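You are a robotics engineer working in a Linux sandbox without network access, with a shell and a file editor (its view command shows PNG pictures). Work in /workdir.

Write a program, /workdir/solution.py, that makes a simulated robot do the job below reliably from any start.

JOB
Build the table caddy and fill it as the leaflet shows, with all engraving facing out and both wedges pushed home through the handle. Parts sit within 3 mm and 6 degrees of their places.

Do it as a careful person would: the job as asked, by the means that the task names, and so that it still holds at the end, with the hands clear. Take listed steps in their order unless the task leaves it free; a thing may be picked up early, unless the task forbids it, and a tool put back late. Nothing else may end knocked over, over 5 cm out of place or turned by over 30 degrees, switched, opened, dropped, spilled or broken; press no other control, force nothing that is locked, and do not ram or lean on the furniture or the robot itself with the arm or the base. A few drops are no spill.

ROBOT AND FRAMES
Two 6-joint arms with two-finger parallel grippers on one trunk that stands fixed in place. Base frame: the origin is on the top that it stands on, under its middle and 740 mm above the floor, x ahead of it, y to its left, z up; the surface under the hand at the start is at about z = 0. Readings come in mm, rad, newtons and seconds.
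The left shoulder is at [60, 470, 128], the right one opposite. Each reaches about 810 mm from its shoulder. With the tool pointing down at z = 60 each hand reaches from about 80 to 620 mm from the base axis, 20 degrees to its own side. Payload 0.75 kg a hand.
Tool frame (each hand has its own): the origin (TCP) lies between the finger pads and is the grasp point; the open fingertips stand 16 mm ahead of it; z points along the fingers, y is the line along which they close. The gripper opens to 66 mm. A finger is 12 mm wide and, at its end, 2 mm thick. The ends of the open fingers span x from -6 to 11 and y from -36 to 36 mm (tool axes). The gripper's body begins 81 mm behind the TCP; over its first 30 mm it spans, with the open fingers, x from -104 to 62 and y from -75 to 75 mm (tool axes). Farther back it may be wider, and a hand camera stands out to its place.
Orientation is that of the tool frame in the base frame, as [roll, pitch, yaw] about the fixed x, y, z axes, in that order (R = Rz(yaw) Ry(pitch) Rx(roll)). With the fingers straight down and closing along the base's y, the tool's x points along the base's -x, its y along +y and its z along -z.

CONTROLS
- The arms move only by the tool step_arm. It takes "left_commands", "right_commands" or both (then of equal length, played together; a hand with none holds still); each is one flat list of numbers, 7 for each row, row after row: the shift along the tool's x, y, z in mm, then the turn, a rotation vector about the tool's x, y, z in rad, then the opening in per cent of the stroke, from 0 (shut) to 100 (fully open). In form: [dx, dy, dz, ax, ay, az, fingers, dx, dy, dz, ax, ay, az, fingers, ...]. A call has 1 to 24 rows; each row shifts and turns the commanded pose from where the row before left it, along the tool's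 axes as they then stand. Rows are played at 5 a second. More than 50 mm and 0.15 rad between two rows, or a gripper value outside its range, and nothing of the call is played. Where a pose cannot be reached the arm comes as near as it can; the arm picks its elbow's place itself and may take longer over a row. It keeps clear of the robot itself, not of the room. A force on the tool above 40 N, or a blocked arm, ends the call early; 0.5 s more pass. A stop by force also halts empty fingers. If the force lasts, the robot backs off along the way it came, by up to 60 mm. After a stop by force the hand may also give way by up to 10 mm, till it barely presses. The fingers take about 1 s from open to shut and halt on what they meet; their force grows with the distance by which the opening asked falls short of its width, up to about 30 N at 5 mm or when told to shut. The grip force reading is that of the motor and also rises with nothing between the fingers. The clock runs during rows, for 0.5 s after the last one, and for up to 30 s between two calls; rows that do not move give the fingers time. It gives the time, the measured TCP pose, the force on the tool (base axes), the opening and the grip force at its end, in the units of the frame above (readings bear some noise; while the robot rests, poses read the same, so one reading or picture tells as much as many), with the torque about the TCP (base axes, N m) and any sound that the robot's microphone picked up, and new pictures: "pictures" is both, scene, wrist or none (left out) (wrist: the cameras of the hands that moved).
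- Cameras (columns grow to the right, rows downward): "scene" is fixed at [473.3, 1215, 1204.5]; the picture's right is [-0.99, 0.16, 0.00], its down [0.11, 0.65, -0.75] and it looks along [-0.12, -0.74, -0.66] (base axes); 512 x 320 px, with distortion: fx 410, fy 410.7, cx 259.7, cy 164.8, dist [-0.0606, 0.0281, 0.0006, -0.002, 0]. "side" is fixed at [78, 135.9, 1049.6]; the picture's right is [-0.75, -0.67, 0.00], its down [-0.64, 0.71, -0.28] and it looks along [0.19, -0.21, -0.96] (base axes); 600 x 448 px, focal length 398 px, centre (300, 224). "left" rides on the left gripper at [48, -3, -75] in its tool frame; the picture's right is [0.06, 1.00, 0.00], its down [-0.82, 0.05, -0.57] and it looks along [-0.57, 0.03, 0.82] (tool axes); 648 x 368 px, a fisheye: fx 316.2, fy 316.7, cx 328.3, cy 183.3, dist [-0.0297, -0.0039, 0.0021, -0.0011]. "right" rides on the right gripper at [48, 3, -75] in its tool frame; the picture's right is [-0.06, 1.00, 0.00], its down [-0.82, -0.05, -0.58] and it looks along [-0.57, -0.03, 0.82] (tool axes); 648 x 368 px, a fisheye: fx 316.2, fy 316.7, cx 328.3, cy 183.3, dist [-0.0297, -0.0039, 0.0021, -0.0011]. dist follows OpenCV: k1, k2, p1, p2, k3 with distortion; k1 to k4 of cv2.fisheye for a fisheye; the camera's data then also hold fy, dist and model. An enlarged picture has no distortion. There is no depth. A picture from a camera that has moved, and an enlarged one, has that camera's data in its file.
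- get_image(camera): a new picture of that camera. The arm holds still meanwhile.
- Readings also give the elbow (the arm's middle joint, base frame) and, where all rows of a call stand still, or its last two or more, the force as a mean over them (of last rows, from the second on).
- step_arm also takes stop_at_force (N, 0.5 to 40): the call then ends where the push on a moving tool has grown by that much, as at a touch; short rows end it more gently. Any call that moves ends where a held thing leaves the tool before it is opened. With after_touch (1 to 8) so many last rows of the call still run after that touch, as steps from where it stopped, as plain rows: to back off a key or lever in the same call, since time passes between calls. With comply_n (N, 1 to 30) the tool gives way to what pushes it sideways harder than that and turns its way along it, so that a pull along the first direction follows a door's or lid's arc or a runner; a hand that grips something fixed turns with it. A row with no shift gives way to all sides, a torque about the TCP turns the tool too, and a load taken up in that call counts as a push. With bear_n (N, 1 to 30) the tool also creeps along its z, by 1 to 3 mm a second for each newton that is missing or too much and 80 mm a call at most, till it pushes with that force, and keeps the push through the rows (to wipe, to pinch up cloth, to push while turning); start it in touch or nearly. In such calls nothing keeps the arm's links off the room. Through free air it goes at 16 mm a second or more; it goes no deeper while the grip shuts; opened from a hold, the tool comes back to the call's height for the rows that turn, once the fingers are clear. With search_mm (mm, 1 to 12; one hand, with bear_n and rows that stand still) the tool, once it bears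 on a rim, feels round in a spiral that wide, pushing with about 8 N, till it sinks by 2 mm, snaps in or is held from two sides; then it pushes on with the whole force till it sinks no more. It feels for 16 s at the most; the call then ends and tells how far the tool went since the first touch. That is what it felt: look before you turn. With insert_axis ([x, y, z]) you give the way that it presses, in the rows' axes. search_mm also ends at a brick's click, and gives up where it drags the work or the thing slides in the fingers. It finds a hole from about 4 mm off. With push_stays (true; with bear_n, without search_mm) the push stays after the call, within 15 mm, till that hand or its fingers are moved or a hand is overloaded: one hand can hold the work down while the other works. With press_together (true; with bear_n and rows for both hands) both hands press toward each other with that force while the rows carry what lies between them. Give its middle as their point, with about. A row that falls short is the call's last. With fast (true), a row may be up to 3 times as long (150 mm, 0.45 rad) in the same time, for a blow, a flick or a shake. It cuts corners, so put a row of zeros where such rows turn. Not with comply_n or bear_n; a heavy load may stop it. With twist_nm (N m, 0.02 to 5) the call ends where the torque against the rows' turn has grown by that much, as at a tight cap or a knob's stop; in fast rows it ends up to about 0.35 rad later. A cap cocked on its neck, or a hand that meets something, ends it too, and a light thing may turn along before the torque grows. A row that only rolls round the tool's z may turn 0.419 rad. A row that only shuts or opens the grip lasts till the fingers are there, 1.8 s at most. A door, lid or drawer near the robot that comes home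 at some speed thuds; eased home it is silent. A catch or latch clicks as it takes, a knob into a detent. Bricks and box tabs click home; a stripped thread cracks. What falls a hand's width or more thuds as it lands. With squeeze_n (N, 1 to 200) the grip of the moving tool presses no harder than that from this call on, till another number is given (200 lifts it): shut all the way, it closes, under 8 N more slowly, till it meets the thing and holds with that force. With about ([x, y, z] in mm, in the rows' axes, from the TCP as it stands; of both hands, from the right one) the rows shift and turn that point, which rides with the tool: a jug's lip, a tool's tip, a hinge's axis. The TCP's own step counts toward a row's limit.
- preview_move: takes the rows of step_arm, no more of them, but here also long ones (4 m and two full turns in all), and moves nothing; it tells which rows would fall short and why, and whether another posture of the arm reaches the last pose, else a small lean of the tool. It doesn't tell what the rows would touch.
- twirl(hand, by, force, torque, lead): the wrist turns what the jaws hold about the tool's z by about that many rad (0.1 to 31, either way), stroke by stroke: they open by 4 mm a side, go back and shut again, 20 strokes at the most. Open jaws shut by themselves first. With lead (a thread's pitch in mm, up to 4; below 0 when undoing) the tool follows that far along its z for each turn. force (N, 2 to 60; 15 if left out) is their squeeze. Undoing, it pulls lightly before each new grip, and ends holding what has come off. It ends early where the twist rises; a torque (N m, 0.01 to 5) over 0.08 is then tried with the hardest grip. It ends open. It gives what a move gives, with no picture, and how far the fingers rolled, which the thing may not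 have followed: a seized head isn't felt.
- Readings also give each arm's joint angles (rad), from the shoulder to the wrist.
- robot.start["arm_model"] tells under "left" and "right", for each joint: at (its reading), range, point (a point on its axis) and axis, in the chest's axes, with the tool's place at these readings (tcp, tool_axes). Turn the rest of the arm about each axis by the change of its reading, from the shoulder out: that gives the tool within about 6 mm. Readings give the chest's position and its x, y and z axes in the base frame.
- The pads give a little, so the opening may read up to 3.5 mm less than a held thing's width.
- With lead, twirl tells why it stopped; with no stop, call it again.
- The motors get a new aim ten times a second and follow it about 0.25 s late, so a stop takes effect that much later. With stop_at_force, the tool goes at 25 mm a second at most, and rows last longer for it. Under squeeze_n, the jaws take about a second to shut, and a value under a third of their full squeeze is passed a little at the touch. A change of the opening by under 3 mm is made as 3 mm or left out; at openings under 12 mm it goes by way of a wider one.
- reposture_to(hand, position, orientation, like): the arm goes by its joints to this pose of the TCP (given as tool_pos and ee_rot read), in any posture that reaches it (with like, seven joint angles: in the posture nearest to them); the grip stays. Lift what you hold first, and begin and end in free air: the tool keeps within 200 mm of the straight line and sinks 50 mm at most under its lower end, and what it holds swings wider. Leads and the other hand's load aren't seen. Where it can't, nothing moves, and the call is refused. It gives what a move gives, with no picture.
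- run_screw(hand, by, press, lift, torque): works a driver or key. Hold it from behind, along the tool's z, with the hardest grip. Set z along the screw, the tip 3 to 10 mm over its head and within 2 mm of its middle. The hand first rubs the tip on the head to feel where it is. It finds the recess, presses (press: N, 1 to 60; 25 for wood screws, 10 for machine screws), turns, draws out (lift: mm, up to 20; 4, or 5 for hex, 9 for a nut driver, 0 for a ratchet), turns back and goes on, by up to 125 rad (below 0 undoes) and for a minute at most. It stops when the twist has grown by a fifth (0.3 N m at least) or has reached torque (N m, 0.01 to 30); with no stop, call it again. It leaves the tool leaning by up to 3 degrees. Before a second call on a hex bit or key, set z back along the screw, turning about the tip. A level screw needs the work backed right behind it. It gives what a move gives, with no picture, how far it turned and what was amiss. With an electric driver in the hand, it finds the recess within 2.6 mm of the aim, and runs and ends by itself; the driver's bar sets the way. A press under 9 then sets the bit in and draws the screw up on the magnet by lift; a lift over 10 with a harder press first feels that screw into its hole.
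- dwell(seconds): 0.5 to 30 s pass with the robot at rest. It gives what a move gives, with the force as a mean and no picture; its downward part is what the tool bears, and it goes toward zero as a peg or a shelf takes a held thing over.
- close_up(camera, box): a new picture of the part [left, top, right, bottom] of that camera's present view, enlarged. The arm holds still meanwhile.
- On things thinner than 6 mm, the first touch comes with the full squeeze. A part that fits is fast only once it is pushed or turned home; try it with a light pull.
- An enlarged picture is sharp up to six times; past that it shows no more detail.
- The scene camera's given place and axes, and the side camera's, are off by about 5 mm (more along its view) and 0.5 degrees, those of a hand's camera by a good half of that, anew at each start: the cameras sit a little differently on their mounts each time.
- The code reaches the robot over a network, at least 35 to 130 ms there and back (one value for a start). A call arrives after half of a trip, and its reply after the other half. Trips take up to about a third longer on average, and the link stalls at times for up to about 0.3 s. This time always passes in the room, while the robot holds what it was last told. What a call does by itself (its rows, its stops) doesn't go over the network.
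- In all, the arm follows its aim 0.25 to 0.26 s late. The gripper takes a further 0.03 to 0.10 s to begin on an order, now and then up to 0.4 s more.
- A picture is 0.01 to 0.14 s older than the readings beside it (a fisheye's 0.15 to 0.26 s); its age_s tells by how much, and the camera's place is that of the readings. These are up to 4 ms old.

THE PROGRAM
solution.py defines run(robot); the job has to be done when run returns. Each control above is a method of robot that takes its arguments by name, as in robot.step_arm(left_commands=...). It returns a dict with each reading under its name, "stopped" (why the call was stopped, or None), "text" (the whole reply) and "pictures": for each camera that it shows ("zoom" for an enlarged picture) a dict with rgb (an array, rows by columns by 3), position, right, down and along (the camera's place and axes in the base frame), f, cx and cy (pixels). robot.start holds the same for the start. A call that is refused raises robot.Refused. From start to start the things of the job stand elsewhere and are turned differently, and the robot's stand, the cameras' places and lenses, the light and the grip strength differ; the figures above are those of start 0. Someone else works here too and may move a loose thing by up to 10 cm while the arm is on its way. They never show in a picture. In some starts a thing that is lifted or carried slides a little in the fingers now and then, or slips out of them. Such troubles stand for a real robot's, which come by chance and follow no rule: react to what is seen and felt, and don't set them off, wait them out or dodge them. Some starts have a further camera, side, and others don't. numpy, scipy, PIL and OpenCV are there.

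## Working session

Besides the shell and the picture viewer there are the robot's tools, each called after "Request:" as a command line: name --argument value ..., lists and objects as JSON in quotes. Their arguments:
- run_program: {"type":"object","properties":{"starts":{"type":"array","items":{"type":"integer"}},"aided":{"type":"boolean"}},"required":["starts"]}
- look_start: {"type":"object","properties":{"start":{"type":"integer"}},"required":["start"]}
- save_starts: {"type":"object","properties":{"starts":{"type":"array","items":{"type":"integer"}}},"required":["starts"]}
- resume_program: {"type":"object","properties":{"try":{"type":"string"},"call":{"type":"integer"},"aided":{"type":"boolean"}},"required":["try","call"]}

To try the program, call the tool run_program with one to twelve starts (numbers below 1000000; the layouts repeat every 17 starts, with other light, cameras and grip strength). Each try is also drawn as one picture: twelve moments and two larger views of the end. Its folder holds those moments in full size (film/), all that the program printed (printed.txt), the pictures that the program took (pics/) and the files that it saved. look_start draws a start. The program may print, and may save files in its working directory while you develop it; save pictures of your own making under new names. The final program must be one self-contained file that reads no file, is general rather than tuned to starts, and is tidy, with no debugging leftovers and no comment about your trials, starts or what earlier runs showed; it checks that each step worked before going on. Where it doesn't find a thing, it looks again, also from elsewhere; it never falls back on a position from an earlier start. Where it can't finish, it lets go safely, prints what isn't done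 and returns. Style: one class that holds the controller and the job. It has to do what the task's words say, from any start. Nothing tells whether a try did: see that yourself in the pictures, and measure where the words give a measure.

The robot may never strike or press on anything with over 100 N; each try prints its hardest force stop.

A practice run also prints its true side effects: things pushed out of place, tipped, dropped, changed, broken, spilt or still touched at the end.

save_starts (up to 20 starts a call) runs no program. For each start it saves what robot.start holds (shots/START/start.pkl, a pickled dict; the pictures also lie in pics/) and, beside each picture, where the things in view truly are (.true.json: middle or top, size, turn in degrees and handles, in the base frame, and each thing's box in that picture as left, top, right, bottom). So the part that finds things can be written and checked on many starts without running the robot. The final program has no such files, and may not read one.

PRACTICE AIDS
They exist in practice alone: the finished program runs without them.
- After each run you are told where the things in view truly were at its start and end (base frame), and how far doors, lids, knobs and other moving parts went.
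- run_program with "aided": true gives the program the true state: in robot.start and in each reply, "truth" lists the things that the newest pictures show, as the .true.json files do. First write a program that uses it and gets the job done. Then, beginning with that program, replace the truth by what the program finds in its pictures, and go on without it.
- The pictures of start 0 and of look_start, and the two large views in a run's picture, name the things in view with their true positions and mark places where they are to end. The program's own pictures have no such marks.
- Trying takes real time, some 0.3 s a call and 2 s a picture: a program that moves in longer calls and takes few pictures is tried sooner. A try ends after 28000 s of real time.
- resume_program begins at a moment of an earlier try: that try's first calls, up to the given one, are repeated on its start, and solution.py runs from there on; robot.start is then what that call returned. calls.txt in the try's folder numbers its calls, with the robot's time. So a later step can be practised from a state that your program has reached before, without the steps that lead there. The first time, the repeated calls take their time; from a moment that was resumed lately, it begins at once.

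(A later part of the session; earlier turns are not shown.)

```bash
cd /workdir && cat src/b2_models.py
```

```text
def turned(*profile):
    """A round thing standing on its origin, from (radius, bottom, top) sections. It is searched for from its x."""
    height = profile[-1][2]
    radius, levels = profile[0][0], np.linspace(0.1, 0.85, 4) * profile[0][2]
    solids = [column(*section) for section in profile]
    return Record(flat=False, profile=profile, radius=radius, middle=np.array([0, 0, height / 2]), solids=solids,
                  points=np.vstack([s.points for s in solids]), thick=0.0,
                  covered=np.vstack([lattice([0], [-0.6 * radius, 0.6 * radius], levels), [(0.7 * radius, 0, 4)] * 2]),
                  beside=np.vstack([lattice([0], [-radius - 8, radius + 8], levels), (radius + 2, 0, -7)]))


def round_edges(shape, eye):
    """The outline of a round thing as the eye sees it, in the form of plate_edges."""
    bearing, away = np.arctan2(eye[1], eye[0]), np.hypot(eye[0], eye[1])
    edges = []
    for (radius, bottom, top), kind in zip(shape.profile, (BODY, CAP)):
        half = np.arccos(min(radius / away, 1))
        for angle in (bearing - half, bearing + half) if half > 0.5 else ():
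            out = np.array([np.cos(angle), np.sin(angle), 0])
            edges += [(*radius * out + z * Z, *Z, *out, kind) for z in np.arange(bottom + 4, top - 2, 2.5)]
        rim, z, end = (radius - 0.6, bottom + 0.7, -Z) if kind == BODY else (radius - 0.1, top - 1, Z)
        for angle in np.arange(47) * 2 * np.pi / 47:
            out = np.array([np.cos(angle), np.sin(angle), 0])
            if (eye - z * Z) @ end > 0 or eye @ out > max(radius + 4, away / 2.2):
                edges.append((*rim * out + z * Z, *np.cross(Z, out), *out + end, kind))
    edges = np.reshape(edges, (-1, 10))
    return edges[:, :3], edges[:, 3:6], edges[:, 6:9], edges[:, 9].astype(int)


def fixture(solids, covered=(), beside=()):
    """A thing to keep off. It is found by the points that it covers, and those just beside it."""
    return Record(flat=False, profile=None, solids=solids, middle=np.zeros(3), covered=np.array(covered),
                  beside=np.array(beside))


BOTTLE = turned((21, 0, 102), (18, 104, 121.5), (6, 121.5, 146))
SHAKER = turned((17, 0, 72), (16, 72, 85), (11, 85, 88))
SHAKER_CAP = Record(profile=SHAKER.profile, covered=lattice([-6, 6], [-8, 0, 8], [86]),
                    beside=lattice([0], [-6, 6], [25, 45]))
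DISPENSER = turned((12.6, 0, 72), (13.3, 72, 86.5))
SHAPES = {
    "base": BASE, "handle": HANDLE, "first end wall": END_WALL, "second end wall": END_WALL,
    "far long wall": LONG_WALL, "near long wall": LONG_WALL, "deck": DECK,
    "first wedge": WEDGE, "second wedge": WEDGE, "plaque": PLAQUE,
    "salt": SHAKER, "pepper": SHAKER, "toothpicks": DISPENSER, "ketchup": BOTTLE, "mustard": BOTTLE,
    "racks": fixture([block(-128, 128, -85, 85, 0, 8),
                      *(block(x - 12, x + 12, -85, 85, 0, 24) for x in range(-110, 111, 55)),
                      block(70, 120, -370, -160, 0, 8), block(83, 107, -370, -160, 0, 24),
                      block(-92, 22, -576, -564, 0, 19), block(-92, 22, -506, -494, 0, 19)],
                     [*lattice([-118, -83, 0, 83, 118], [-68, -60, 60, 68], [8]),
                      *lattice([82, 108], [-360, -310, -240, -170], [8])],
                     [*lattice([-83, -28, 28, 83], [-90, 90], [0]), *lattice([-142], [-50, 0, 50], [0]),
                      *lattice([60], [-360, -310, -240, -170], [0]), *lattice([95], [-382, -148], [0])]),
    "walls": fixture([block(380, 900, -1500, 900, 0, 900, step=4000),
                      block(-900, 900, -1500, -875, 0, 900, step=4000)]),
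    "leaflet": fixture([solid([*corners(-98, 98, -211, 211, 0, 0), *corners(0, 0, -211, 211, 268, 268)])],
                       [*lattice([-94], np.linspace(-202, 202, 9), [10]), *lattice([-80], [-202, 202], [50])],
                       [*lattice([-106], np.linspace(-202, 202, 9), [0]), *lattice([-94, -80], [-222, 222], [0])]),
}
MAST = [column(50, 0, 80),
        solid([*corners(-50, 28, -30, 30, 80, 80), *corners(-260, -140, -30, 30, 800, 800)], 20)]
TABLE = [(np.eye(4), [block(-2000, 2000, -2000, 2000, -100, 0, step=4000)])]
STAND = [(np.eye(4), MAST)] + [(shift(*SHOULDER[hand][:2]), [column(100, 0, 40)]) for hand in HANDS]
UNEXPLORED = {"table": block(-2000, 2000, -2000, 2000, -900, 150, step=4000),
              "back": block(480, 2000, -350, 350, 0, 900, step=4000),
              "side": block(-2000, 2000, -2000, -570, 0, 900, step=4000)}
CONDIMENTS = ("salt", "pepper", "toothpicks", "ketchup", "mustard")
TINTS = {"salt": (0.5, 0, 0.5), "pepper": (-0.4, -0.4, -0.2), "toothpicks": (-1.2, 2, -0.8), "ketchup": (1, -1, 0),
         "mustard": (0, 1, -1)}

# Bounds on log(red / green), log(green / blue) and log(green), each less the table's.
WOOD = ((0.03, 0.33, -9), (0.6, 0.95, 9))
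COLOURS = {"salt": ((0.07, 0.06, -0.6), (0.32, 0.38, 9)), "pepper": ((-0.1, -0.1, -9), (0.35, 0.45, -0.85)),
           "toothpicks": ((-9, 0.2, -9), (-0.22, 9, 9)), "ketchup": ((0.75, -9, -9), (9, 9, 9)),
           "mustard": ((0.08, 0.95, -9), (0.7, 9, 9)), "leaflet": ((0.07, 0.06, 0), (0.3, 0.35, 9))}
WEDGES = ("second wedge", "first wedge")
ORDER = ("handle", "first end wall", "second end wall", "near long wall", "far long wall", "deck", *WEDGES,
         *CONDIMENTS, "plaque")

# Where each part stands in the racks, and where the leaflet has it on the base.
IN_RACK = {name: shift(x, y, z) @ turn("z", -90) @ UPRIGHT for name, (x, y, z) in {
    "handle": (110, 0, 16), "first end wall": (-110, 0, 16), "second end wall": (-55, 0, 16),
    "far long wall": (0, 0, 16), "near long wall": (55, 0, 16),
    "first wedge": (95, -345, 8), "second wedge": (95, -280, 8), "plaque": (95, -195, 8)}.items()}
SPARE_SLOT = shift(55, 20, 8) @ turn("z", -90) @ UPRIGHT
TOP = shift(z=BASE_THICK / 2)
ON_BASE = {
    "base": np.eye(4),
    "handle": TOP @ UPRIGHT,
    "first end wall": TOP @ shift(x=-96) @ turn("z", 90) @ UPRIGHT,
    "second end wall": TOP @ shift(x=96) @ turn("z", 90) @ UPRIGHT,
    "far long wall": TOP @ shift(y=56) @ turn("z", 180) @ UPRIGHT,
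    "near long wall": TOP @ shift(y=-56) @ UPRIGHT,
    "deck": TOP @ shift(z=WALL + THICK / 2),
    "first wedge": TOP @ shift(-24, -THICK / 2, WALL + THICK) @ turn("z", 90) @ UPRIGHT,
    "second wedge": TOP @ shift(24, -THICK / 2, WALL + THICK) @ turn("z", 90) @ UPRIGHT,
    "salt": TOP @ shift(-66, -28), "pepper": TOP @ shift(66, -28), "toothpicks": TOP @ shift(0, 37),
    "ketchup": TOP @ shift(-66, 28.5), "mustard": TOP @ shift(66, 28.5),
    "plaque": TOP @ shift(y=-47) @ UPRIGHT,
}
SITE = shift(226, 8, BASE_TOP - BASE_THICK / 2) @ turn("z", 180)
WORK_SPACE = block(-160, 160, -110, 110, -5, 200)
ENGRAVED = {"far long wall": (45, 15, 38), "near long wall": (45, 15, 38), "plaque": (18, 45, 100)}


def half_turned(shape, T):
    """A pose half a turn round: a plate's in its own plane, and anything else's about the vertical."""
    pivot, axis = (shape.covered.mean(0), T[:3, 2]) if shape.flat else (shape.middle, Z)
    return shift(*apply(T, pivot)) @ pose(rot(np.pi * axis) @ T[:3, :3]) @ shift(*-pivot)


def stances(name):
    """The ways that a thing may rest on the table."""
    shape = SHAPES[name]
    if shape.profile:
        return [np.eye(4), shift(z=shape.radius) @ turn("y", 90) @ shift(*-shape.middle)]
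    return [shift(z={"base": SITE[2, 3], "deck": 22}.get(name, 0))]


# ---------------------------------------------------------------- how the things are handled

def grasps(choices, clear, width=THICK, room=18, squeeze=200, press=0.0, brush=0.0):
    """Grasps, from pairs of a cost and a tool pose in the thing's frame.

    The fingers open by `room` more than the width, and are off the thing `clear` further back. Before they shut
    they go `press` deeper, or else as far as what the thing lies on. They may `brush` what is near by so much.
    """
    return [Record(cost=cost, pose=T @ shift(-PAD), held=T @ shift(-PAD), clear=clear, width=width,
                   opening=min(width + room, STROKE), squeeze=squeeze, press=press, brush=brush) for cost, T in choices]


def askew(grasp, angles):
    """A grasp that comes in turned about the fingertips. The thing turns into line as they shut."""
    tips = shift(PAD, 0, TIP - 6)
    return Record(**dict(vars(grasp), pose=grasp.held @ tips @ pose(rot(angles)) @ inv(tips),
                         cost=grasp.cost + 1 + 6 * np.linalg.norm(angles)))


def face_pinches(places, y, tilts, clear, cost=0.0, brush=0.0):
    """Grasps of a plate's faces with the fingertips at x, y. They come from its top, or tilted from there."""
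    return grasps([(cost + abs(tilt - tilts[0]) / 10,
                    shift(x, y) @ turn("z", tilt) @ UPRIGHT @ turn("z", roll) @ shift(z=-TIP))
                   for x in places for tilt in tilts for roll in (0, 180)], clear, brush=brush)


def rim_pinches(shape):
    """Grasps of a plate's faces from all round it."""
    depth, found = min((shape.high - shape.low).min() / 3.6, 16), []
    for point, normal in zip(shape.points[1::5], shape.normals[1::5]):
        tip = point - depth * normal
        if inside(shape, tip[:2]) > 3.5 and ((shape.points - point) @ normal).max() < 9:
            found += face_pinches(tip[:1], tip[1], heading(normal) - np.array([90, 60, 120]), depth + 14,
                                  np.linalg.norm(tip - shape.middle) / 60, 1.5)
    return found


def edge_pinches(places, width, bearing=0, room=16, flips=(0, 180), leans=(0, 20, -20)):
    """Grasps of two opposite edges of a lying plate. They close along its y, turned by the bearing."""
    return grasps([(abs(lean) / 10 + abs(x) / 60, shift(x, y) @ turn("z", bearing + roll) @ turn("x", flip)
                    @ shift(z=0.3 + abs(lean) / 10) @ turn("y", lean) @ DOWN @ shift(z=-TIP))
                   for x, y in places for flip in flips for lean in leans for roll in (0, 180)],
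                  8, width, room, press=4.5, brush=2.5)


def presses(shape, T, random):
    """Some ways to press the fingertips on a thing that lies or leans at T."""
    choices = []
    for spin, lean in zip(random.uniform(0, 360, 300), random.normal(0, 25, 300)):
        if shape.flat:
            spot = random.choice(shape.covered)
            top = shift(*spot) @ turn("x", 180 * (T[2, 2] < 0)) @ turn("z", spin) @ shift(z=THICK / 2)
            cost = np.linalg.norm(spot - shape.covered.mean(0)) / 6 - min(inside(shape, spot[:2]), 7)
        else:
            top = (shift(*0.8 * shape.middle) @ turn("z", heading(T[2, :3])) @ turn("y", 90)
                   @ turn("z", 180 * (spin > 180)) @ shift(z=0.87 * shape.radius))
            cost = 0
        choices.append((cost + abs(lean) / 15, top @ turn("y", lean) @ DOWN @ shift(z=-TIP)))
    return grasps(sorted(choices, key=lambda choice: choice[0]), 8, (4 if shape.flat else shape.radius) - 10, 10)


def apart(first, second):
    """The room between two grippers that hold one thing, while either of them comes or goes."""
    return min(distances(empty_gripper(first.opening).planes, apply(
        shift(z=a) @ inv(first.held) @ second.held @ shift(z=-b), empty_gripper(second.opening).points)).min()
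        for a, b in ((0, 0), (0, 30), (30, 0)))


def passable(choices, others):
    """The grasps that leave room for a second hand in one of some other grasps."""
    places = np.reshape([other.held[:3, 3] for other in others], (-1, 3))
    return [grasp for grasp in choices if any(apart(grasp, others[k]) > 6 for k in np.argsort(
        -np.linalg.norm(places - grasp.held[:3, 3], axis=1))[:20])]


def gate(level, corner=(0, 0), edge=0.0, tilt=0.0, inset=0.0, play=0.6, sides=(1, -1, 1, -1)):
    """An opening that a part meets at a level short of its place, with an edge of some length.

    The part is tilted for a corner to lead. That corner is set in by `inset`, dipped by `depth`, and slid to
    the opening's end, which lies at most `play` beyond. It is deeper than `drop` once all the edge is in.
    The sides tell which corner leads in each attempt, with 0 for neither.
    """
    slope = edge * np.sin(tilt * DEG)
    return Record(level=level, corner=np.array([*corner, 0.0]), tilt=tilt, inset=inset, play=play, sides=sides,
                  depth=np.clip(0.8 * slope, 0.3, 4), drop=max(slope + 0.6, 2.2))


def handling(hand, host, choices, feet, gates, views, twins=(), back=Y, aside=(0, 0, 0), rescues=()):
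    """How a part is handled: in one of some grasps, or first in one of the rescues if it has fallen.

    The host is the part that guides it in, and `back` is its own axis along which it would come out. The views
    are bearings and tilts to watch it from, and the twins are the turns that leave it looking the same. It has
    room to swerve towards `aside`, in its own frame, on its way in.
    """
    return Record(hand=hand, host=host, grasps=choices, feet=np.array(feet, float), gates=gates, views=views,
                  twins=[np.eye(4), *twins], back=back, aside=np.array(aside), rescues=rescues)


def condiment_handling(shape, height):
    spins = [turn("z", angle) for angle in range(0, 360, 20)]
    choices = [(abs(tilt) / 10, shift(z=height) @ spin @ turn("y", tilt) @ DOWN)
               for tilt in (0, 8, -8, 16, -16, 30, -30, 45, -45, 60, -60) for spin in spins]
    sides = [(abs(lean) / 10 + abs(rise) / 10, shift(z=0.42 * height + rise) @ spin @ turn("y", lean + tilt) @ DOWN
              @ shift(z=7 - TIP)) for rise in (0, 14, -14, 28, -26) for lean in (0, 25, -25, 45, -45)
             for tilt in (90, -90) for spin in spins]
    return handling("right", "deck", grasps(choices, 34, 2 * shape.radius, 24, 15), [(0, 0, 0)],
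                    [gate(WALL + THICK)], [(-140, 50), (-50, 50)], spins[1:], Z,
                    rescues=grasps(sides, shape.radius + 12, 2 * shape.radius, 12, 15, brush=2.5))


def end_wall_handling(views, aside):
    return handling("left", "base", face_pinches([-20, 20], 30, LEANS, 30), both(44, -8),
                    [gate(8, (44, -8), 18, 6.5, 1.8)], views, FLIP, aside=aside,
                    rescues=rim_pinches(END_WALL) + edge_pinches([(-52.5, 25), (0, 25), (52.5, 25)], WALL))


def long_wall_handling(views):
    gates = [gate(WALL, (92.45, 0), 185, 3.5, 3, 1.5), gate(8, (67, -8), 24, 2, 0.7, sides=(0, 0, 1, 0, -1))]
    return handling("left", "base", face_pinches([0], 38, LEANS, 16), both(67, -8), gates, views, aside=-Z,
                    rescues=rim_pinches(LONG_WALL) + edge_pinches([(x, 25) for x in (-80, -32, 0, 32, 80)], WALL))


def both(x, y, z=0):
    return np.array([(-x, y, z), (x, y, z)])


LEANS = (0, 10, -10, 20, -20, 30, -30, 40, -40)
FLIP = [turn("y", 180)]
BASE_GRASPS = grasps([(0, shift(x, y) @ turn("z", roll) @ DOWN @ shift(z=-TIP))
                      for x in (-55, 55) for y in (-63.2, 63.2) for roll in (0, 180)], 9, 7, 5.5)
HANDLING = {name: how for names, how in [
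    (["base"], handling("left", None, BASE_GRASPS, both(0, 0), [], [])),
    (["handle"], handling(
        "left", "base", face_pinches([0], 105, LEANS, 24), both(67, -8), [gate(8, (67, -8), 24, 6.5, 1.8)],
        [(60, 55), (145, 55)], FLIP, rescues=rim_pinches(HANDLE) + edge_pinches([(-80, 25), (80, 25)], WALL)
        + edge_pinches([(0, 116.2)], 17.7, room=14))),
    (["first end wall"], end_wall_handling([(150, 55), (120, 50)], -Z)),
    (["second end wall"], end_wall_handling([(120, 50), (60, 55)], Z)),
    (["far long wall"], long_wall_handling([(60, 55), (145, 55)])),
    (["near long wall"], long_wall_handling([(100, 25), (150, 35)])),
    (["deck"], handling(
        "right", "handle", edge_pinches([(0, 58.2)], 15.5, 0, 12, [0], [0]), both(40, 0, -THICK / 2),
        [gate(125 - WALL)], [(-120, 55), (-35, 55)], back=Z, rescues=rim_pinches(DECK)
        + edge_pinches([(0, 58.2), (-66, 58.3), (66, 58.3)], 15.4, 0, 12) + edge_pinches(both(66, -56)[:, :2], 19.8))),
    (WEDGES, handling(
        "left", "handle", face_pinches([-7], 23, (45, 50, 40, 55), 18), [(20, 0, 0), (0, 13, 0)], [gate(20)],
        [(175, 45), (150, 35)], back=-X, aside=Y, rescues=face_pinches([11], 6, (-90, -120, -150), 22)
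        + rim_pinches(WEDGE) + edge_pinches([(13, 6)], 12) + edge_pinches([(-8, 24)], 16, 90))),
    (["plaque"], handling(
        "left", "deck", face_pinches([0], 88, LEANS, 28), both(27.5, 0),
        [gate(WALL + THICK, (27.5, 0), 55, 4, 1.8, 1.0)], [(120, 35), (165, 45)],
        rescues=rim_pinches(PLAQUE) + edge_pinches([(0, 45), (0, 20), (0, 80)], 55, 90))),
    (["salt", "pepper"], condiment_handling(SHAKER, 82)),
    (["toothpicks"], condiment_handling(DISPENSER, 82)),
    (["ketchup", "mustard"], condiment_handling(BOTTLE, 93)),
] for name in names}


def spread(*values):
    """Three lengths in mm and three angles in degrees."""
    return np.array(values) * [1, 1, 1, DEG, DEG, DEG]


PLAY = spread(0.5, 0.5, 0.5, 0.12, 0.12, 0.12)
SIGHT = spread(0.06, 0.06, 0.8, 0.25, 0.25, 0.04)
TRUST = np.array([1.0, 0.7, 0.3, 0.5, 0.4])
LEVERS = np.array([550, 550, 400, 220, 220, 110])
RUN_UP = np.array([1.0, -1.8, -1.5, -1.4, 1.4, 1.6]) * DEG
PARKED = {hand: shift(330, 380 * side, 300) @ turn("z", -20 * side) @ DOWN for hand, side in zip(HANDS, (1, -1))}
SCANS = {"base": [(215, -100), (220, 0)], "left": [(330, 245), (430, 120), (330, 20)],
         "right": [(200, -120), (400, -100), (520, -230), (570, -400), (420, -520), (220, -520), (250, -410),
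                   (330, -300)]}
MARGIN, ARM_MARGIN = 20.0, 10.0
```

```bash
cd /workdir && cat src/d_estimate.py
```

```text
class CaddyJob:
    """The controller of both arms, and the job that it does."""

    def __init__(self, robot):
        self.robot = robot
        self.random = np.random.default_rng(0)
        self.things, self.slots = {}, {}
        self.state, self.cov = np.zeros(0), np.zeros((0, 0))
        self.read, self.anchor, self.joints, self.loads, self.mount, self.lens = {}, {}, {}, {}, {}, {}
        self.opening, self.grasp, self.source, self.snags = {hand: STROKE for hand in HANDS}, {}, None, []
        self.trim = {hand: np.zeros(6) for hand in HANDS}
        self.adrift, self.missing, self.scans, self.unexplored = set(), set(), [], dict(UNEXPLORED)
        self.tries, self.unsteady = dict.fromkeys(HANDLING, 0), {*IN_RACK, "deck"}
        for hand in HANDS:
            self.reserve(hand, [2.2 * DEG] * 6 + [0, 0.6 * DEG, 0.8 * DEG, 4 * DEG, 4 * DEG, 0])
            self.state[self.slots[hand]][6:] = np.array([0, 1, 0.6, 6, 6, 0]) * DEG
            self.reserve(hand + " play", PLAY)
        self.take(robot.start)
        self.aim = dict(self.read)
        for hand in HANDS:
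            self.mount[hand] = inv(self.read[hand]) @ camera_pose(robot.start["pictures"][hand])
            self.lens[hand] = make_lens(robot.start["pictures"][hand])
            self.put(hand + " camera", self.mount[hand], spread(3, 3, 3, 0.3, 0.3, 0.3), hand)

    # ------------------------------------------------------------ the estimate

    def reserve(self, name, doubt):
        """Gives a name its own part of the state, or starts that part afresh."""
        if name not in self.slots:
            self.slots[name] = slice(len(self.state), len(self.state) + len(doubt))
            self.state, self.cov = np.pad(self.state, (0, len(doubt))), np.pad(self.cov, (0, len(doubt)))
        part = self.slots[name]
        self.state[part] = self.cov[part] = self.cov[:, part] = 0
        self.cov[part, part] = np.diag(np.square(doubt))

    def put(self, name, T, doubt, parent=None):
        """Takes a thing to be at T in its parent's frame, give or take the doubt."""
        self.things[name] = Record(pose=T, parent=parent, shape=SHAPES.get(name), lead=0.03)
        self.reserve(name, doubt)

    def relative(self, name, frame):
        return inv(self.where(frame)) @ self.where(name)

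    def loosen(self, name, doubt, frame=None):
        """Adds to the doubt about a thing. The doubt is given in some frame, or else in its own."""
        root = np.diag(doubt) if frame is None else adjoint(inv(self.where(name)) @ frame) * doubt
        self.cov[self.slots[name], self.slots[name]] += root @ root.T

    def unsettle(self, name, share=1.0):
        """Allows for a thing having slid without notice: in the fingers, in its slot, or on the table."""
        parent = self.things[name].parent
        if parent in HANDS:
            self.loosen(name, share * spread(4, 0.2, 5, 1.5, 4, 0.6), self.where(parent) @ shift(z=TIP - 8))
        elif parent and SHAPES[name].flat and name != "deck":
            self.loosen(name, share * spread(1, 2, 0.5, 2, 0.3, 1))
        else:
            doubt = spread(0.7, 0.7, 2, 1, 1, 0.3) if parent else spread(5, 5, 0, 0, 0, 2)
            self.loosen(name, share * doubt, shift(*self.where(name)[:3, 3]))

    def take(self, reply):
        """Notes a reply's readings."""
        self.reply = reply
        for hand in HANDS:
            R = Rotation.from_euler("xyz", reply[hand + "_ee_rot"]).as_matrix()
            self.note(hand, pose(R, reply[hand + "_tool_pos"]))

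    def note(self, hand, T, least=40.0):
        """Notes a tool's reading. What the calibration leaves unexplained fades as the arm moves."""
        moved = span(self.anchor.setdefault(hand, T), T)
        if moved > least:
            keep, part, self.anchor[hand] = min(np.exp(-moved / 200), 0.97), self.slots[hand + " play"], T
            self.state[part] *= keep
            self.cov[part] *= keep
            self.cov[:, part] *= keep
            self.loosen(hand + " play", PLAY * np.sqrt(1 - keep ** 2))
        self.read[hand], self.joints[hand] = T, arm_joints(hand, T)
        frames = arm_frames(hand, self.joints[hand])
        self.loads[hand] = joint_loads(frames, joint_twists(frames))

    def true_joints(self, hand, state=None):
        errors = (self.state if state is None else state)[self.slots[hand]]
        return self.joints[hand] + errors[:6] + errors[6:] * self.loads[hand]

    def where(self, name, state=None):
        """The pose of a thing, or of a hand's tool."""
        state = self.state if state is None else state
        if name in HANDS:
            return arm_frames(name, self.true_joints(name, state))[-1] @ screw(state[self.slots[name + " play"]])
        thing = self.things[name]
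        T = thing.pose @ screw(state[self.slots[name]])
        return self.where(thing.parent, state) @ T if thing.parent else T

    def sway(self, name, state):
        """How a thing's twist about the base's origin depends on the state."""
        if name in HANDS:
            slope, own = np.zeros((6, len(state))), name + " play"
            twists = joint_twists(arm_frames(name, self.true_joints(name, state)))
            slope[:, self.slots[name]] = np.hstack([twists, twists * self.loads[name]])
        else:
            parent, own = self.things[name].parent, name
            slope = self.sway(parent, state) if parent else np.zeros((6, len(state)))
        slope[:, self.slots[own]] = adjoint(self.where(name, state))
        return slope

    def arm(self, hand, state=None):
        """The (pose, solids) pairs of an arm, the fingers first."""
        return (gripper(self.where(hand, state), self.reply[hand + "_opening"])
                + links(hand, self.true_joints(hand, state)))

    def visible_edges(self, view, names, state):
        """For each thing, the edges that nothing hides, in the thing's own frame."""
        camera = self.where(view.hand + " camera", state)
        eye, shown = camera[:3, 3], {}
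        poses = {name: self.where(name, state) for name, thing in self.things.items() if thing.shape}
        shapes = {name: self.things[name].shape for name in poses}
        arms = [placed(*part) for part in self.arm(view.hand, state)[:2] + self.arm(OTHER[view.hand], state)]
        for name in names:
            shape, T = shapes[name], poses[name]
            edges = (plate_edges if shape.flat else round_edges)(shape, apply(inv(T), eye))
            points = apply(T, edges[0])
            local = apply(inv(camera), points)
            keep = np.flatnonzero((local[:, 2] > 20) & (points[:, 2] > -20) & in_frame(view, project(view, local)))
            solids = arms + [placed(poses[n], s.solids) for n, s in shapes.items() if n != name and not s.flat]
            if len(keep):
                keep = keep[~blocked(np.vstack(solids), eye, points[keep], 1.0)]
            if len(keep) and "racks" in poses:
                beyond = points[keep] + 3 * (points[keep] - eye)
                backed = blocked(placed(poses["racks"], shapes["racks"].solids), eye, beyond, 1.0)
                keep = keep[~backed | (edges[3][keep] != FACE_ON_GROUND)]
            for other, plate_shape in shapes.items():
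                if other != name and plate_shape.flat and len(keep):
                    sight = plate_shape, apply(inv(poses[other]), eye), apply(inv(poses[other]), points[keep])
                    before, behind = plate_cuts(*sight, 0.5)
                    lost = before | behind & (edges[3][keep] == FACE_ON_GROUND)
                    if name == "pepper" and other in ("deck", *WEDGES):  # It is as dark as their holes and rims.
                        lost |= plate_cuts(*sight, 25)[1] & ~plate_cuts(*sight, -2)[1]
                    keep = keep[~lost]
            if len(keep) >= 8:
                shown[name] = [column[keep] for column in edges]
        return shown

    def relate(self, view, shown, state):
        """The edges in the camera's frame, and how the things' twists there depend on the state."""
        camera = view.hand + " camera"
        back, own = inv(self.where(camera, state)), self.sway(camera, state)
        points, tangents, outward, slopes = [], [], [], []
        for name, (P, T, N, _) in shown.items():
            D = back @ self.where(name, state)
            points.append(apply(D, P))
            tangents.append(T @ D[:3, :3].T)
            outward.append(N @ D[:3, :3].T)
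            slopes.append(adjoint(back) @ (self.sway(name, state) - own))
        owner = np.repeat(np.arange(len(shown)), [len(P) for P in points])
        kinds = np.concatenate([edges[3] for edges in shown.values()])
        return np.vstack(points), np.vstack(tangents), np.vstack(outward), kinds, owner, np.vstack(slopes)

    def rough_fit(self, view, names):
        """The likely state whose outlines lie nearest to the picture's edges, found by sampling."""
        shown = self.visible_edges(view, names, self.state)
        if not shown:
            return self.state
        points, tangents, outward, kinds, owner, slopes = self.relate(view, shown, self.state)
        usable = [np.flatnonzero((owner == k) & np.isin(kinds, (FACE_ON_RIM, FACE_ON_GROUND, BODY)))
                  for k in range(len(shown))]
        tints = [TINTS.get(name) if len(index) > 12 else None for name, index in zip(shown, usable)]
        usable = [index if len(index) > 12 else np.flatnonzero((owner == k) & (kinds != RIM_ON_GROUND))
                  for k, index in enumerate(usable)]
        total = sum(map(len, usable))
        if total < 8:
            return self.state
        pick = np.concatenate([index[::min(total // 120, len(index) // 25) + 1] for index in usable])
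        view.edges.update({tint: edge_distances(edge_sectors(view, tint)) for tint in set(tints) - set(view.edges)})
        maps = np.vstack(list(view.edges.values()))
        points, owner = points[pick], owner[pick]
        normals = edge_lines(view, points, tangents[pick], outward[pick])[1]
        sectors = np.round(np.arctan2(normals[:, 1], normals[:, 0]) * 8 / np.pi).astype(int) % 16
        sectors += 16 * np.array([list(view.edges).index(tint) for tint in tints])[owner]
        values, vectors = np.linalg.eigh(slopes @ self.cov @ slopes.T)
        basis = self.cov @ slopes.T @ vectors / np.sqrt(np.maximum(values, 1e-12))
        twists = (slopes @ basis).reshape(len(shown), 6, -1)[owner]
        moves = (twists[:, :3] + np.cross(twists[:, 3:], points[:, :, None], axis=1)).astype(np.float32)
        draws = self.random.normal(size=(3000, basis.shape[1])) * np.linspace(0, 1.4, 3000)[:, None] ** 0.5
        for limit in np.array([14, 10, 7, 5, 3]) * max(1, view.focal[0] / 450):
            moved = points.astype(np.float32) + np.moveaxis(moves @ draws.T.astype(np.float32), 2, 0)
            index = np.clip(project(view, moved) + 0.5, 0, view.size - 1).astype(int)
            cost = np.minimum(maps[sectors, index[..., 1], index[..., 0]].astype(float) / limit, 1).mean(1)
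            elite = draws[np.argsort(cost + 0.002 * np.square(draws).sum(1))[:20]]
            parents = elite[self.random.integers(0, [[6], [20], [20]], (3, 800))]
            draws = np.vstack([elite, parents[0] + 0.6 * (parents[1] - parents[2])
                               + 0.01 * limit * self.random.normal(size=parents[0].shape)])
        return self.state + basis @ elite[0]

    def fit(self, view, names, rough=False):
        """Fits outlines to a picture. Gives the new state and covariance, and the share of edges found."""
        state = self.rough_fit(view, names) if rough else self.state
        first, slack = 7 * max(1, view.focal[0] / 450), {}
        for step, reach in enumerate((first, first * 0.7, first * 0.5, 2.5, 2.5)):
            if step % 2 == 0:
                shown = self.visible_edges(view, names, state)
                if not shown:
                    return Record(state=self.state, cov=self.cov, found=0, share={}, count={})
            points, tangents, outward, kinds, owner, slopes = self.relate(view, shown, state)
            extra = np.array([slack.get(name, np.zeros(6)) for name in shown])
            points = points + extra[owner, :3] + np.cross(extra[owner, 3:], points)
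            pixels, normals, gradients = edge_lines(view, points, tangents, outward)
            offsets, clarity = seek_edges(view, pixels, normals, kinds, reach)
            rows = np.zeros((len(points), len(slopes)))
            rows[np.arange(len(points))[:, None], 6 * owner[:, None] + np.arange(6)] = np.c_[
                gradients, np.cross(points, gradients)]
            scale = np.linalg.norm(gradients, axis=1)
            trust = clarity * TRUST[kinds] / (0.3 + 0.08 * scale ** 2)
            noise = block_diag(*(sight_noise(points[owner == k].mean(0)) for k in range(len(shown))))
            link = self.cov @ slopes.T
            prior, done, misses = slopes @ link + noise, slopes @ (state - self.state) + extra.ravel(), offsets
            for _ in range(4):
                weights = trust / (1 + (misses / (0.3 * reach + 0.1 * scale)) ** 2) ** 2
                information = rows.T @ (rows * weights[:, None])
                gain = np.linalg.inv(np.eye(len(slopes)) + information @ prior)
                pull = gain @ (rows.T @ (weights * offsets) + information @ done)
                misses = offsets - rows @ (prior @ pull - done)
            state, slack = self.state + link @ pull, dict(zip(shown, (noise @ pull).reshape(-1, 6)))
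        cov = self.cov - link @ gain @ information @ link.T
        found = (clarity > 0.3) & (np.abs(misses) < 0.8 + np.where(kinds < BODY, 0.25, 0.55) * scale)
        return Record(state=state, cov=(cov + cov.T) / 2, found=found.sum(),
                      share={n: np.average(found[owner == k], weights=TRUST[kinds][owner == k])
                             for k, n in enumerate(shown)},
                      count={n: len(edges[0]) for n, edges in shown.items()})

    def snap(self, hand, points=None):
        """A picture from a hand's camera: the whole of it, or enlarged around some points."""
        if points is None:
            picture = self.robot.get_image(camera=hand)["pictures"][hand]
        else:
            whole = self.lens[hand]
            pixels = np.clip(project(whole, apply(inv(self.where(hand + " camera")), points)), 0, whole.size)
            low, high = pixels.min(0), pixels.max(0)
            half = np.clip((high - low).max() / 2 + 10, 60, whole.size[1] / 2)
            middle = np.clip((low + high) / 2, half, whole.size - half)
            box = np.r_[middle - half, middle + half].tolist()
            picture = self.robot.close_up(camera=hand, box=box)["pictures"]["zoom"]
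        self.note(hand, camera_pose(picture) @ inv(self.mount[hand]), 0.4)
        self.note(OTHER[hand], self.read[OTHER[hand]], 0.4)
        return make_view(picture, hand)

    def match(self, view, names, rough=False):
        """Takes in what a picture shows of some things. Gives how well it shows them, and notes those missing."""
        names = [name for name in dict.fromkeys(names) if name in self.things]
        fit = self.fit(view, names, rough)
        for name in sorted(fit.share, key=lambda name: (self.things[name].parent not in (None, *HANDS), -fit.count[name])):
            if fit.share.get(name, 1) < 0.78 and fit.count[name] > 25:
                before = self.cov.copy()
                self.unsettle(name)
                again = self.fit(view, names, True)
                if again.share.get(name, 0) > max(fit.share[name] + 0.12, 0.6) and again.found > fit.found:
                    fit, rough = again, True
                else:
                    self.cov = before
        self.missing = {name for name, share in fit.share.items() if share < 0.45 and fit.count[name] > 60}
        while min(fit.share.values(), default=1) < 0.55:
            names.remove(min(fit.share, key=fit.share.get))
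            fit = self.fit(view, names, rough)
        self.state, self.cov, self.missing = fit.state, fit.cov, self.missing - set(fit.share)
        return fit.share

    def outline(self, *names):
        """Points all round some things."""
        return np.vstack([apply(self.where(name), s.points) for name in names for s in SHAPES[name].solids])
```

```bash
cd /workdir && cat src/e_motion.py
```

```text
    # ------------------------------------------------------------ planning

    def motor_joints(self, hand, q):
        """The readings at which the joints truly stand at q."""
        frames, errors = arm_frames(hand, q), self.state[self.slots[hand]]
        return q - errors[:6] - errors[6:] * joint_loads(frames, joint_twists(frames))

    def reach(self, hand, T):
        """The joint angles for a tool pose, or None where it is out of reach."""
        q = arm_joints(hand, T)
        motor = q - self.state[self.slots[hand]][:6]
        return q if q[2] > JOINT_LOW[2] and (motor > JOINT_LOW).all() and (motor < JOINT_HIGH).all() else None

    def carried(self, by):
        """The things that go along with a hand or with another thing."""
        own = [name for name, thing in self.things.items() if thing.shape and thing.parent == by]
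        return own + [name for other in own for name in self.carried(other)]

    def scene(self, ignore):
        """The (pose, solids) pairs of all that stands on the table."""
        return STAND + [(self.where(name), thing.shape.solids)
                        for name, thing in self.things.items() if thing.shape and name not in ignore]

    def obstacles(self, hand, ignore=(), other_arm=True):
        """Everything that this arm must keep off."""
        scene = gather(TABLE + self.scene([*ignore, *self.carried(hand)])
                       + [(np.eye(4), [zone]) for zone in self.unexplored.values()])
        if other_arm:
            scene.planes = np.vstack([scene.planes, gather(self.arm(OTHER[hand])).planes - [0, 0, 0, ARM_MARGIN]])
        return scene

    def body(self, hand):
        """The gripper in the tool's frame, with what it holds."""
        return gather(gripper(np.eye(4), self.reply[hand + "_opening"])
                      + [(self.relative(name, hand), SHAPES[name].solids) for name in self.carried(hand)])

    def clearance(self, hand, q, body, scene):
        frames = arm_frames(hand, q)
        cloud = np.vstack([apply(frames[6], body.points), apply(frames[1], UPPER_ARM[0].points),
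                           apply(frames[2], LOWER_ARM[0].points)])
        around = apply(inv(frames[6]), scene.points)
        around = around[((around > body.points.min(0) - 30) & (around < body.points.max(0) + 30)).all(1)]
        return min(distances(scene.planes, cloud).min(), distances(body.planes, around).min(initial=np.inf))

    def room_at(self, hand, T, body, scene):
        q = self.reach(hand, T)
        return -np.inf if q is None else self.clearance(hand, q, body, scene)

    def raised(self, hand, T, rise):
        """Joint angles for a pose higher up, drawn in towards the shoulder as far as that takes."""
        inward = unit((SHOULDER[hand] - T[:3, 3]) * [1, 1, 0])
        for draw in (0, 25, 50, 90, 140):
            q = self.reach(hand, shift(*(inward * draw + [0, 0, rise])) @ T)
            if q is not None:
                return q
        return None

    def route(self, hand, goal, margin=MARGIN):
        """Joint angles along a free way to a tool pose, or None."""
        here, start, end = self.where(hand), self.true_joints(hand), self.reach(hand, goal)
        body, scene = self.body(hand), self.obstacles(hand)
        if end is None or self.clearance(hand, end, body, scene) < 0:
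            return None
        ends = [(q, self.clearance(hand, q, body, scene) - 2) for q in (start, end)]

        def free(q):
            need = min(margin, *(room + 0.15 * np.abs((q - other) * LEVERS).max() for other, room in ends))
            return self.clearance(hand, q, body, scene) >= need

        def between(a, b):
            return np.linspace(a, b, int(np.abs((b - a) * LEVERS).max() / 12) + 2)[1:]

        def joined(a, b):
            steps = between(a, b)
            return all(free(q) for k in (3, 1, 4, 2, 0) for q in steps[k::5])

        if joined(start, end):
            return [start, *between(start, end)]
        nodes = [self.raised(hand, T, rise) for T in (here, goal) for rise in (30, 60, 110, 180)]
        nodes += [self.reach(hand, T @ shift(z=-back)) for T in (here, goal) for back in (30, 70, 130)]
        nodes = [q for q in nodes + [self.reach(hand, PARKED[hand]), (start + end) / 2] if q is not None]
        for a, b in self.random.integers(len(nodes), size=(70, 2)):
            q = (nodes[a] + nodes[b]) / 2 + self.random.normal(size=6) * [0.25, 0.2, 0.2, 0.2, 0.2, 0.4]
            nodes.append(np.clip(q, JOINT_LOW + 0.1, JOINT_HIGH - 0.1))
        nodes = np.array([start, end] + list(filter(free, nodes)))
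        lengths, sound = np.linalg.norm((nodes[:, None] - nodes) * LEVERS, axis=2) + 30, set()
        for _ in range(400):
            before, chain = dijkstra(lengths, indices=1, return_predecessors=True)[1], [0]
            if before[0] < 0:
                return None
            while chain[-1] != 1:
                chain.append(before[chain[-1]])
            for a, b in zip(chain, chain[1:]):
                if (a, b) not in sound and not joined(nodes[a], nodes[b]):
                    lengths[a, b] = lengths[b, a] = np.inf
                    break
                sound.add((a, b))
            else:
                return [start] + [q for a, b in zip(chain, chain[1:]) for q in between(nodes[a], nodes[b])]
        return None

    # ------------------------------------------------------------ moving

    def command(self, hand, T):
        """The pose to command for the tool to be truly at T."""
        q = arm_joints(hand, T @ inv(screw(self.state[self.slots[hand + " play"]])))
        return arm_frames(hand, self.motor_joints(hand, q))[-1]

    def play(self, hand, aims, rest=0, **options):
        """Commands poses one after the other, then rests for some rows."""
        rows, last = [], self.aim[hand]
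        for aim in aims:
            step = gap(last, aim)
            count = int(max(np.linalg.norm(step[:3]) / 48, np.linalg.norm(step[3:]) / 0.145)) + 1
            rows += [blend(last, aim, (k + 1) / count) for k in range(count)]
            last = aim
        rows += [last] * rest
        for k in range(0, len(rows), 24):
            numbers = []
            for aim in rows[k:k + 24]:
                step = gap(self.aim[hand], aim)
                step = np.r_[step[:3].round(1), step[3:].round(4)]
                numbers += [*step.tolist(), float(100 * self.opening[hand] / STROKE)]
                self.aim[hand] = self.aim[hand] @ pose(rot(step[3:]), step[:3])
            self.take(self.robot.step_arm(**{hand + "_commands": numbers}, **options))
            if "short" in self.reply["text"]:
                self.adrift.add(hand)
            if self.reply["stopped"] or span(self.aim[hand], self.read[hand]) > 60:
                self.aim[hand] = self.read[hand]
                self.adrift.add(hand)
                raise RuntimeError(f"the {hand} arm was stopped: {self.reply['stopped']}")
            if any(self.carried(either) and not self.holds(either) for either in HANDS):
                raise RuntimeError("a thing has left the fingers")

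    def realign(self, hand):
        """Rows go on from the robot's own aim, which a stop or a release may shift. This sets it anew."""
        T = self.aim[hand]
        try:
            self.take(self.robot.reposture_to(
                hand=hand, position=T[:3, 3].tolist(), like=list(self.reply[hand + "_joint angles"]),
                orientation=Rotation.from_matrix(T[:3, :3]).as_euler("xyz").tolist()))
            self.adrift.discard(hand)
        except self.robot.Refused:
            self.adrift.add(hand)

    def travel(self, hand, goal, rest=2, path=None):
        """Moves the tool to a pose through free air."""
        for margin in (MARGIN, MARGIN / 2, MARGIN / 2, MARGIN / 3):
            path = path or self.route(hand, goal, margin)
        if path is None:
            raise RuntimeError(f"no free way for the {hand} arm")
        if hand in self.adrift:
            self.realign(hand)
        self.trim[hand] = np.zeros(6)
        poses = [arm_frames(hand, q)[-1] for q in path]
        steps = [gap(A, B) for A, B in zip(poses, poses[1:])]
        times = np.cumsum([0] + [max(np.linalg.norm(s[:3]) / 40, np.linalg.norm(s[3:]) / 0.13) for s in steps])
        count = int(times[-1] * 1.15) + 2
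        phase = np.arange(1, count + 1) / count
        moments = (phase - 0.1 * np.sin(2 * np.pi * phase)) * times[-1]
        joints = np.array([np.interp(moments, times, column) for column in np.transpose(path)]).T
        self.play(hand, [self.command(hand, arm_frames(hand, q)[-1]) for q in joints], rest)
        if hand in self.adrift or span(self.aim[hand], self.read[hand]) > 25:
            self.realign(hand)
        self.open_wide(hand)

    def open_wide(self, hand):
        """Takes empty fingers out of the camera's view, if they have the room."""
        if self.opening[hand] < STROKE and not self.carried(hand) and self.clearance(
                hand, self.true_joints(hand), empty_gripper(STROKE), self.obstacles(hand)) > 8:
            self.grip(hand, STROKE, 3, squeeze_n=200)

    def park(self, hand):
        if span(self.where(hand), PARKED[hand]) > 60:
            self.travel(hand, PARKED[hand], 0)

    def trimmed(self, hand, T):
        """The joint angles to command so that the tool, held back by friction, comes to rest at T."""
        return arm_joints(hand, self.command(hand, T)) + self.trim[hand]

    def slide(self, hand, goal, pace=10.0, rest=0, **options):
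        """Moves the tool straight to a pose."""
        start, end = self.aim[hand], arm_frames(hand, self.trimmed(hand, goal))[-1]
        count = int(span(start, end) / pace) + 1
        self.play(hand, [blend(start, end, (k + 1) / count) for k in range(count)], rest, **options)

    def ease(self, hand, goal, strain=7.0):
        """Moves the tool to a pose bit by bit, and gives up where it is held back by more than the strain."""
        start, end = self.aim[hand], arm_frames(hand, self.trimmed(hand, goal))[-1]
        way, count = unit((end - start)[:3, 3]), int(span(start, end) / 7) + 1
        strain += (end - self.command(hand, goal))[:3, 3] @ way
        for k in range(count):
            self.play(hand, [blend(start, end, (k + share) / count) for share in (0.5, 1)], k == count - 1)
            if (self.aim[hand] - self.read[hand])[:3, 3] @ way > strain:
                return False
        return True

    def run_in(self, hand, goal, back):
        """Backs off and comes in again. Every joint comes from afar, so its friction acts the same each time."""
        start = arm_joints(hand, shift(*back) @ goal) - arm_joints(hand, goal)
        start = np.where(np.abs(start) > np.abs(RUN_UP) / 2, np.sign(start), np.sign(RUN_UP)) * np.maximum(
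            np.abs(start), np.abs(RUN_UP))
        start[1] = min(start[1], RUN_UP[1])
        q = self.trimmed(hand, goal)
        self.play(hand, [arm_frames(hand, q + start * share)[-1]
                         for share in (0.35, 0.7, 1, 1, 0.8, 0.6, 0.4, 0.2, 0)], 2)

    def miss(self, hand, goal, back, points):
        """How far points of the tool's frame lie from where they should. Along the way back it counts less."""
        errors = apply(self.where(hand), points) - apply(goal, points)
        along = errors @ unit(back)
        return max(np.linalg.norm(errors - np.outer(along, unit(back)), axis=1).max(), np.abs(along).max() / 3)

    def settle(self, hand, goal, back, points, tolerance, runs=5):
        """Runs in to a pose again and again, each time aiming off by what the run before missed."""
        for run in range(runs):
            tried = self.trim[hand].any()
            target = goal if tried else shift(*10 * unit(back)) @ goal
            self.run_in(hand, target, back)
            miss = self.miss(hand, target, back, points)
            if tried and miss < tolerance * (1 + 0.1 * run):
                break
            self.correct(hand, target, 0.4 if tried and miss < 3 else 1)

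    def correct(self, hand, goal, share):
        """Aims off by a share of what the tool now misses."""
        error = arm_joints(hand, goal) - arm_joints(hand, self.where(hand))
        self.trim[hand] = np.clip(self.trim[hand] + share * error, -3 * DEG, 3 * DEG)

    def dipped(self, hand, T, point, depth):
        """A tool pose after the shoulder alone has lowered a point of the tool's frame."""
        q = arm_joints(hand, T)
        q[1] += depth / np.linalg.norm((apply(T, point) - SHOULDER[hand])[:2])
        return arm_frames(hand, q)[-1] @ inv(arm_frames(hand, arm_joints(hand, T))[-1]) @ T

    def grip(self, hand, opening, rows=3, **options):
        self.opening[hand] = opening
        self.play(hand, [], rows, **options)

    # ------------------------------------------------------------ looking

    def viewpoint(self, hand, target, bearing, tilt, distance, roll):
        """The tool pose from which the hand's camera has a point ahead of the fingers."""
        sight = pose(None, target) @ turn("z", bearing) @ turn("y", -tilt) @ turn("z", roll) @ DOWN
        return sight @ shift(z=-distance) @ turn("y", 20) @ shift(*-self.mount[hand][:3, 3])

    def watch(self, hand, points, bearing, tilt, distance, roll=0.0, ignore=()):
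        """Brings a hand's camera to where it has a clear view of some points, near the view asked for."""
        target, wish = (points.min(0) + points.max(0)) / 2, np.array([bearing, tilt, distance, roll])
        body, scene = self.body(hand), self.obstacles(hand)
        screens = gather(self.scene([*ignore, *self.carried(hand)]) + self.arm(OTHER[hand])).planes
        sparse, choices = points[::len(points) // 40 + 1], []
        for k in range(160):
            change = self.random.normal(size=4) * k / 80
            T = self.viewpoint(hand, target, *(wish + change * [25, 12, 40, 35]))
            if self.room_at(hand, T, body, scene) > MARGIN:
                hidden = blocked(screens, apply(T, self.mount[hand][:3, 3]), sparse, -1.0).mean()
                choices.append((np.linalg.norm(change) + 6 * hidden, k, T))
            if choices and min(choices)[0] < k / 60:
                break
        for _, _, T in sorted(choices)[:3]:
            path = self.route(hand, T)
            if path:
                self.travel(hand, T, 3, path)
                return True
        return False

    def look(self, hand, names, points=None, rough=False):
        return self.match(self.snap(hand, points), names, rough)
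```

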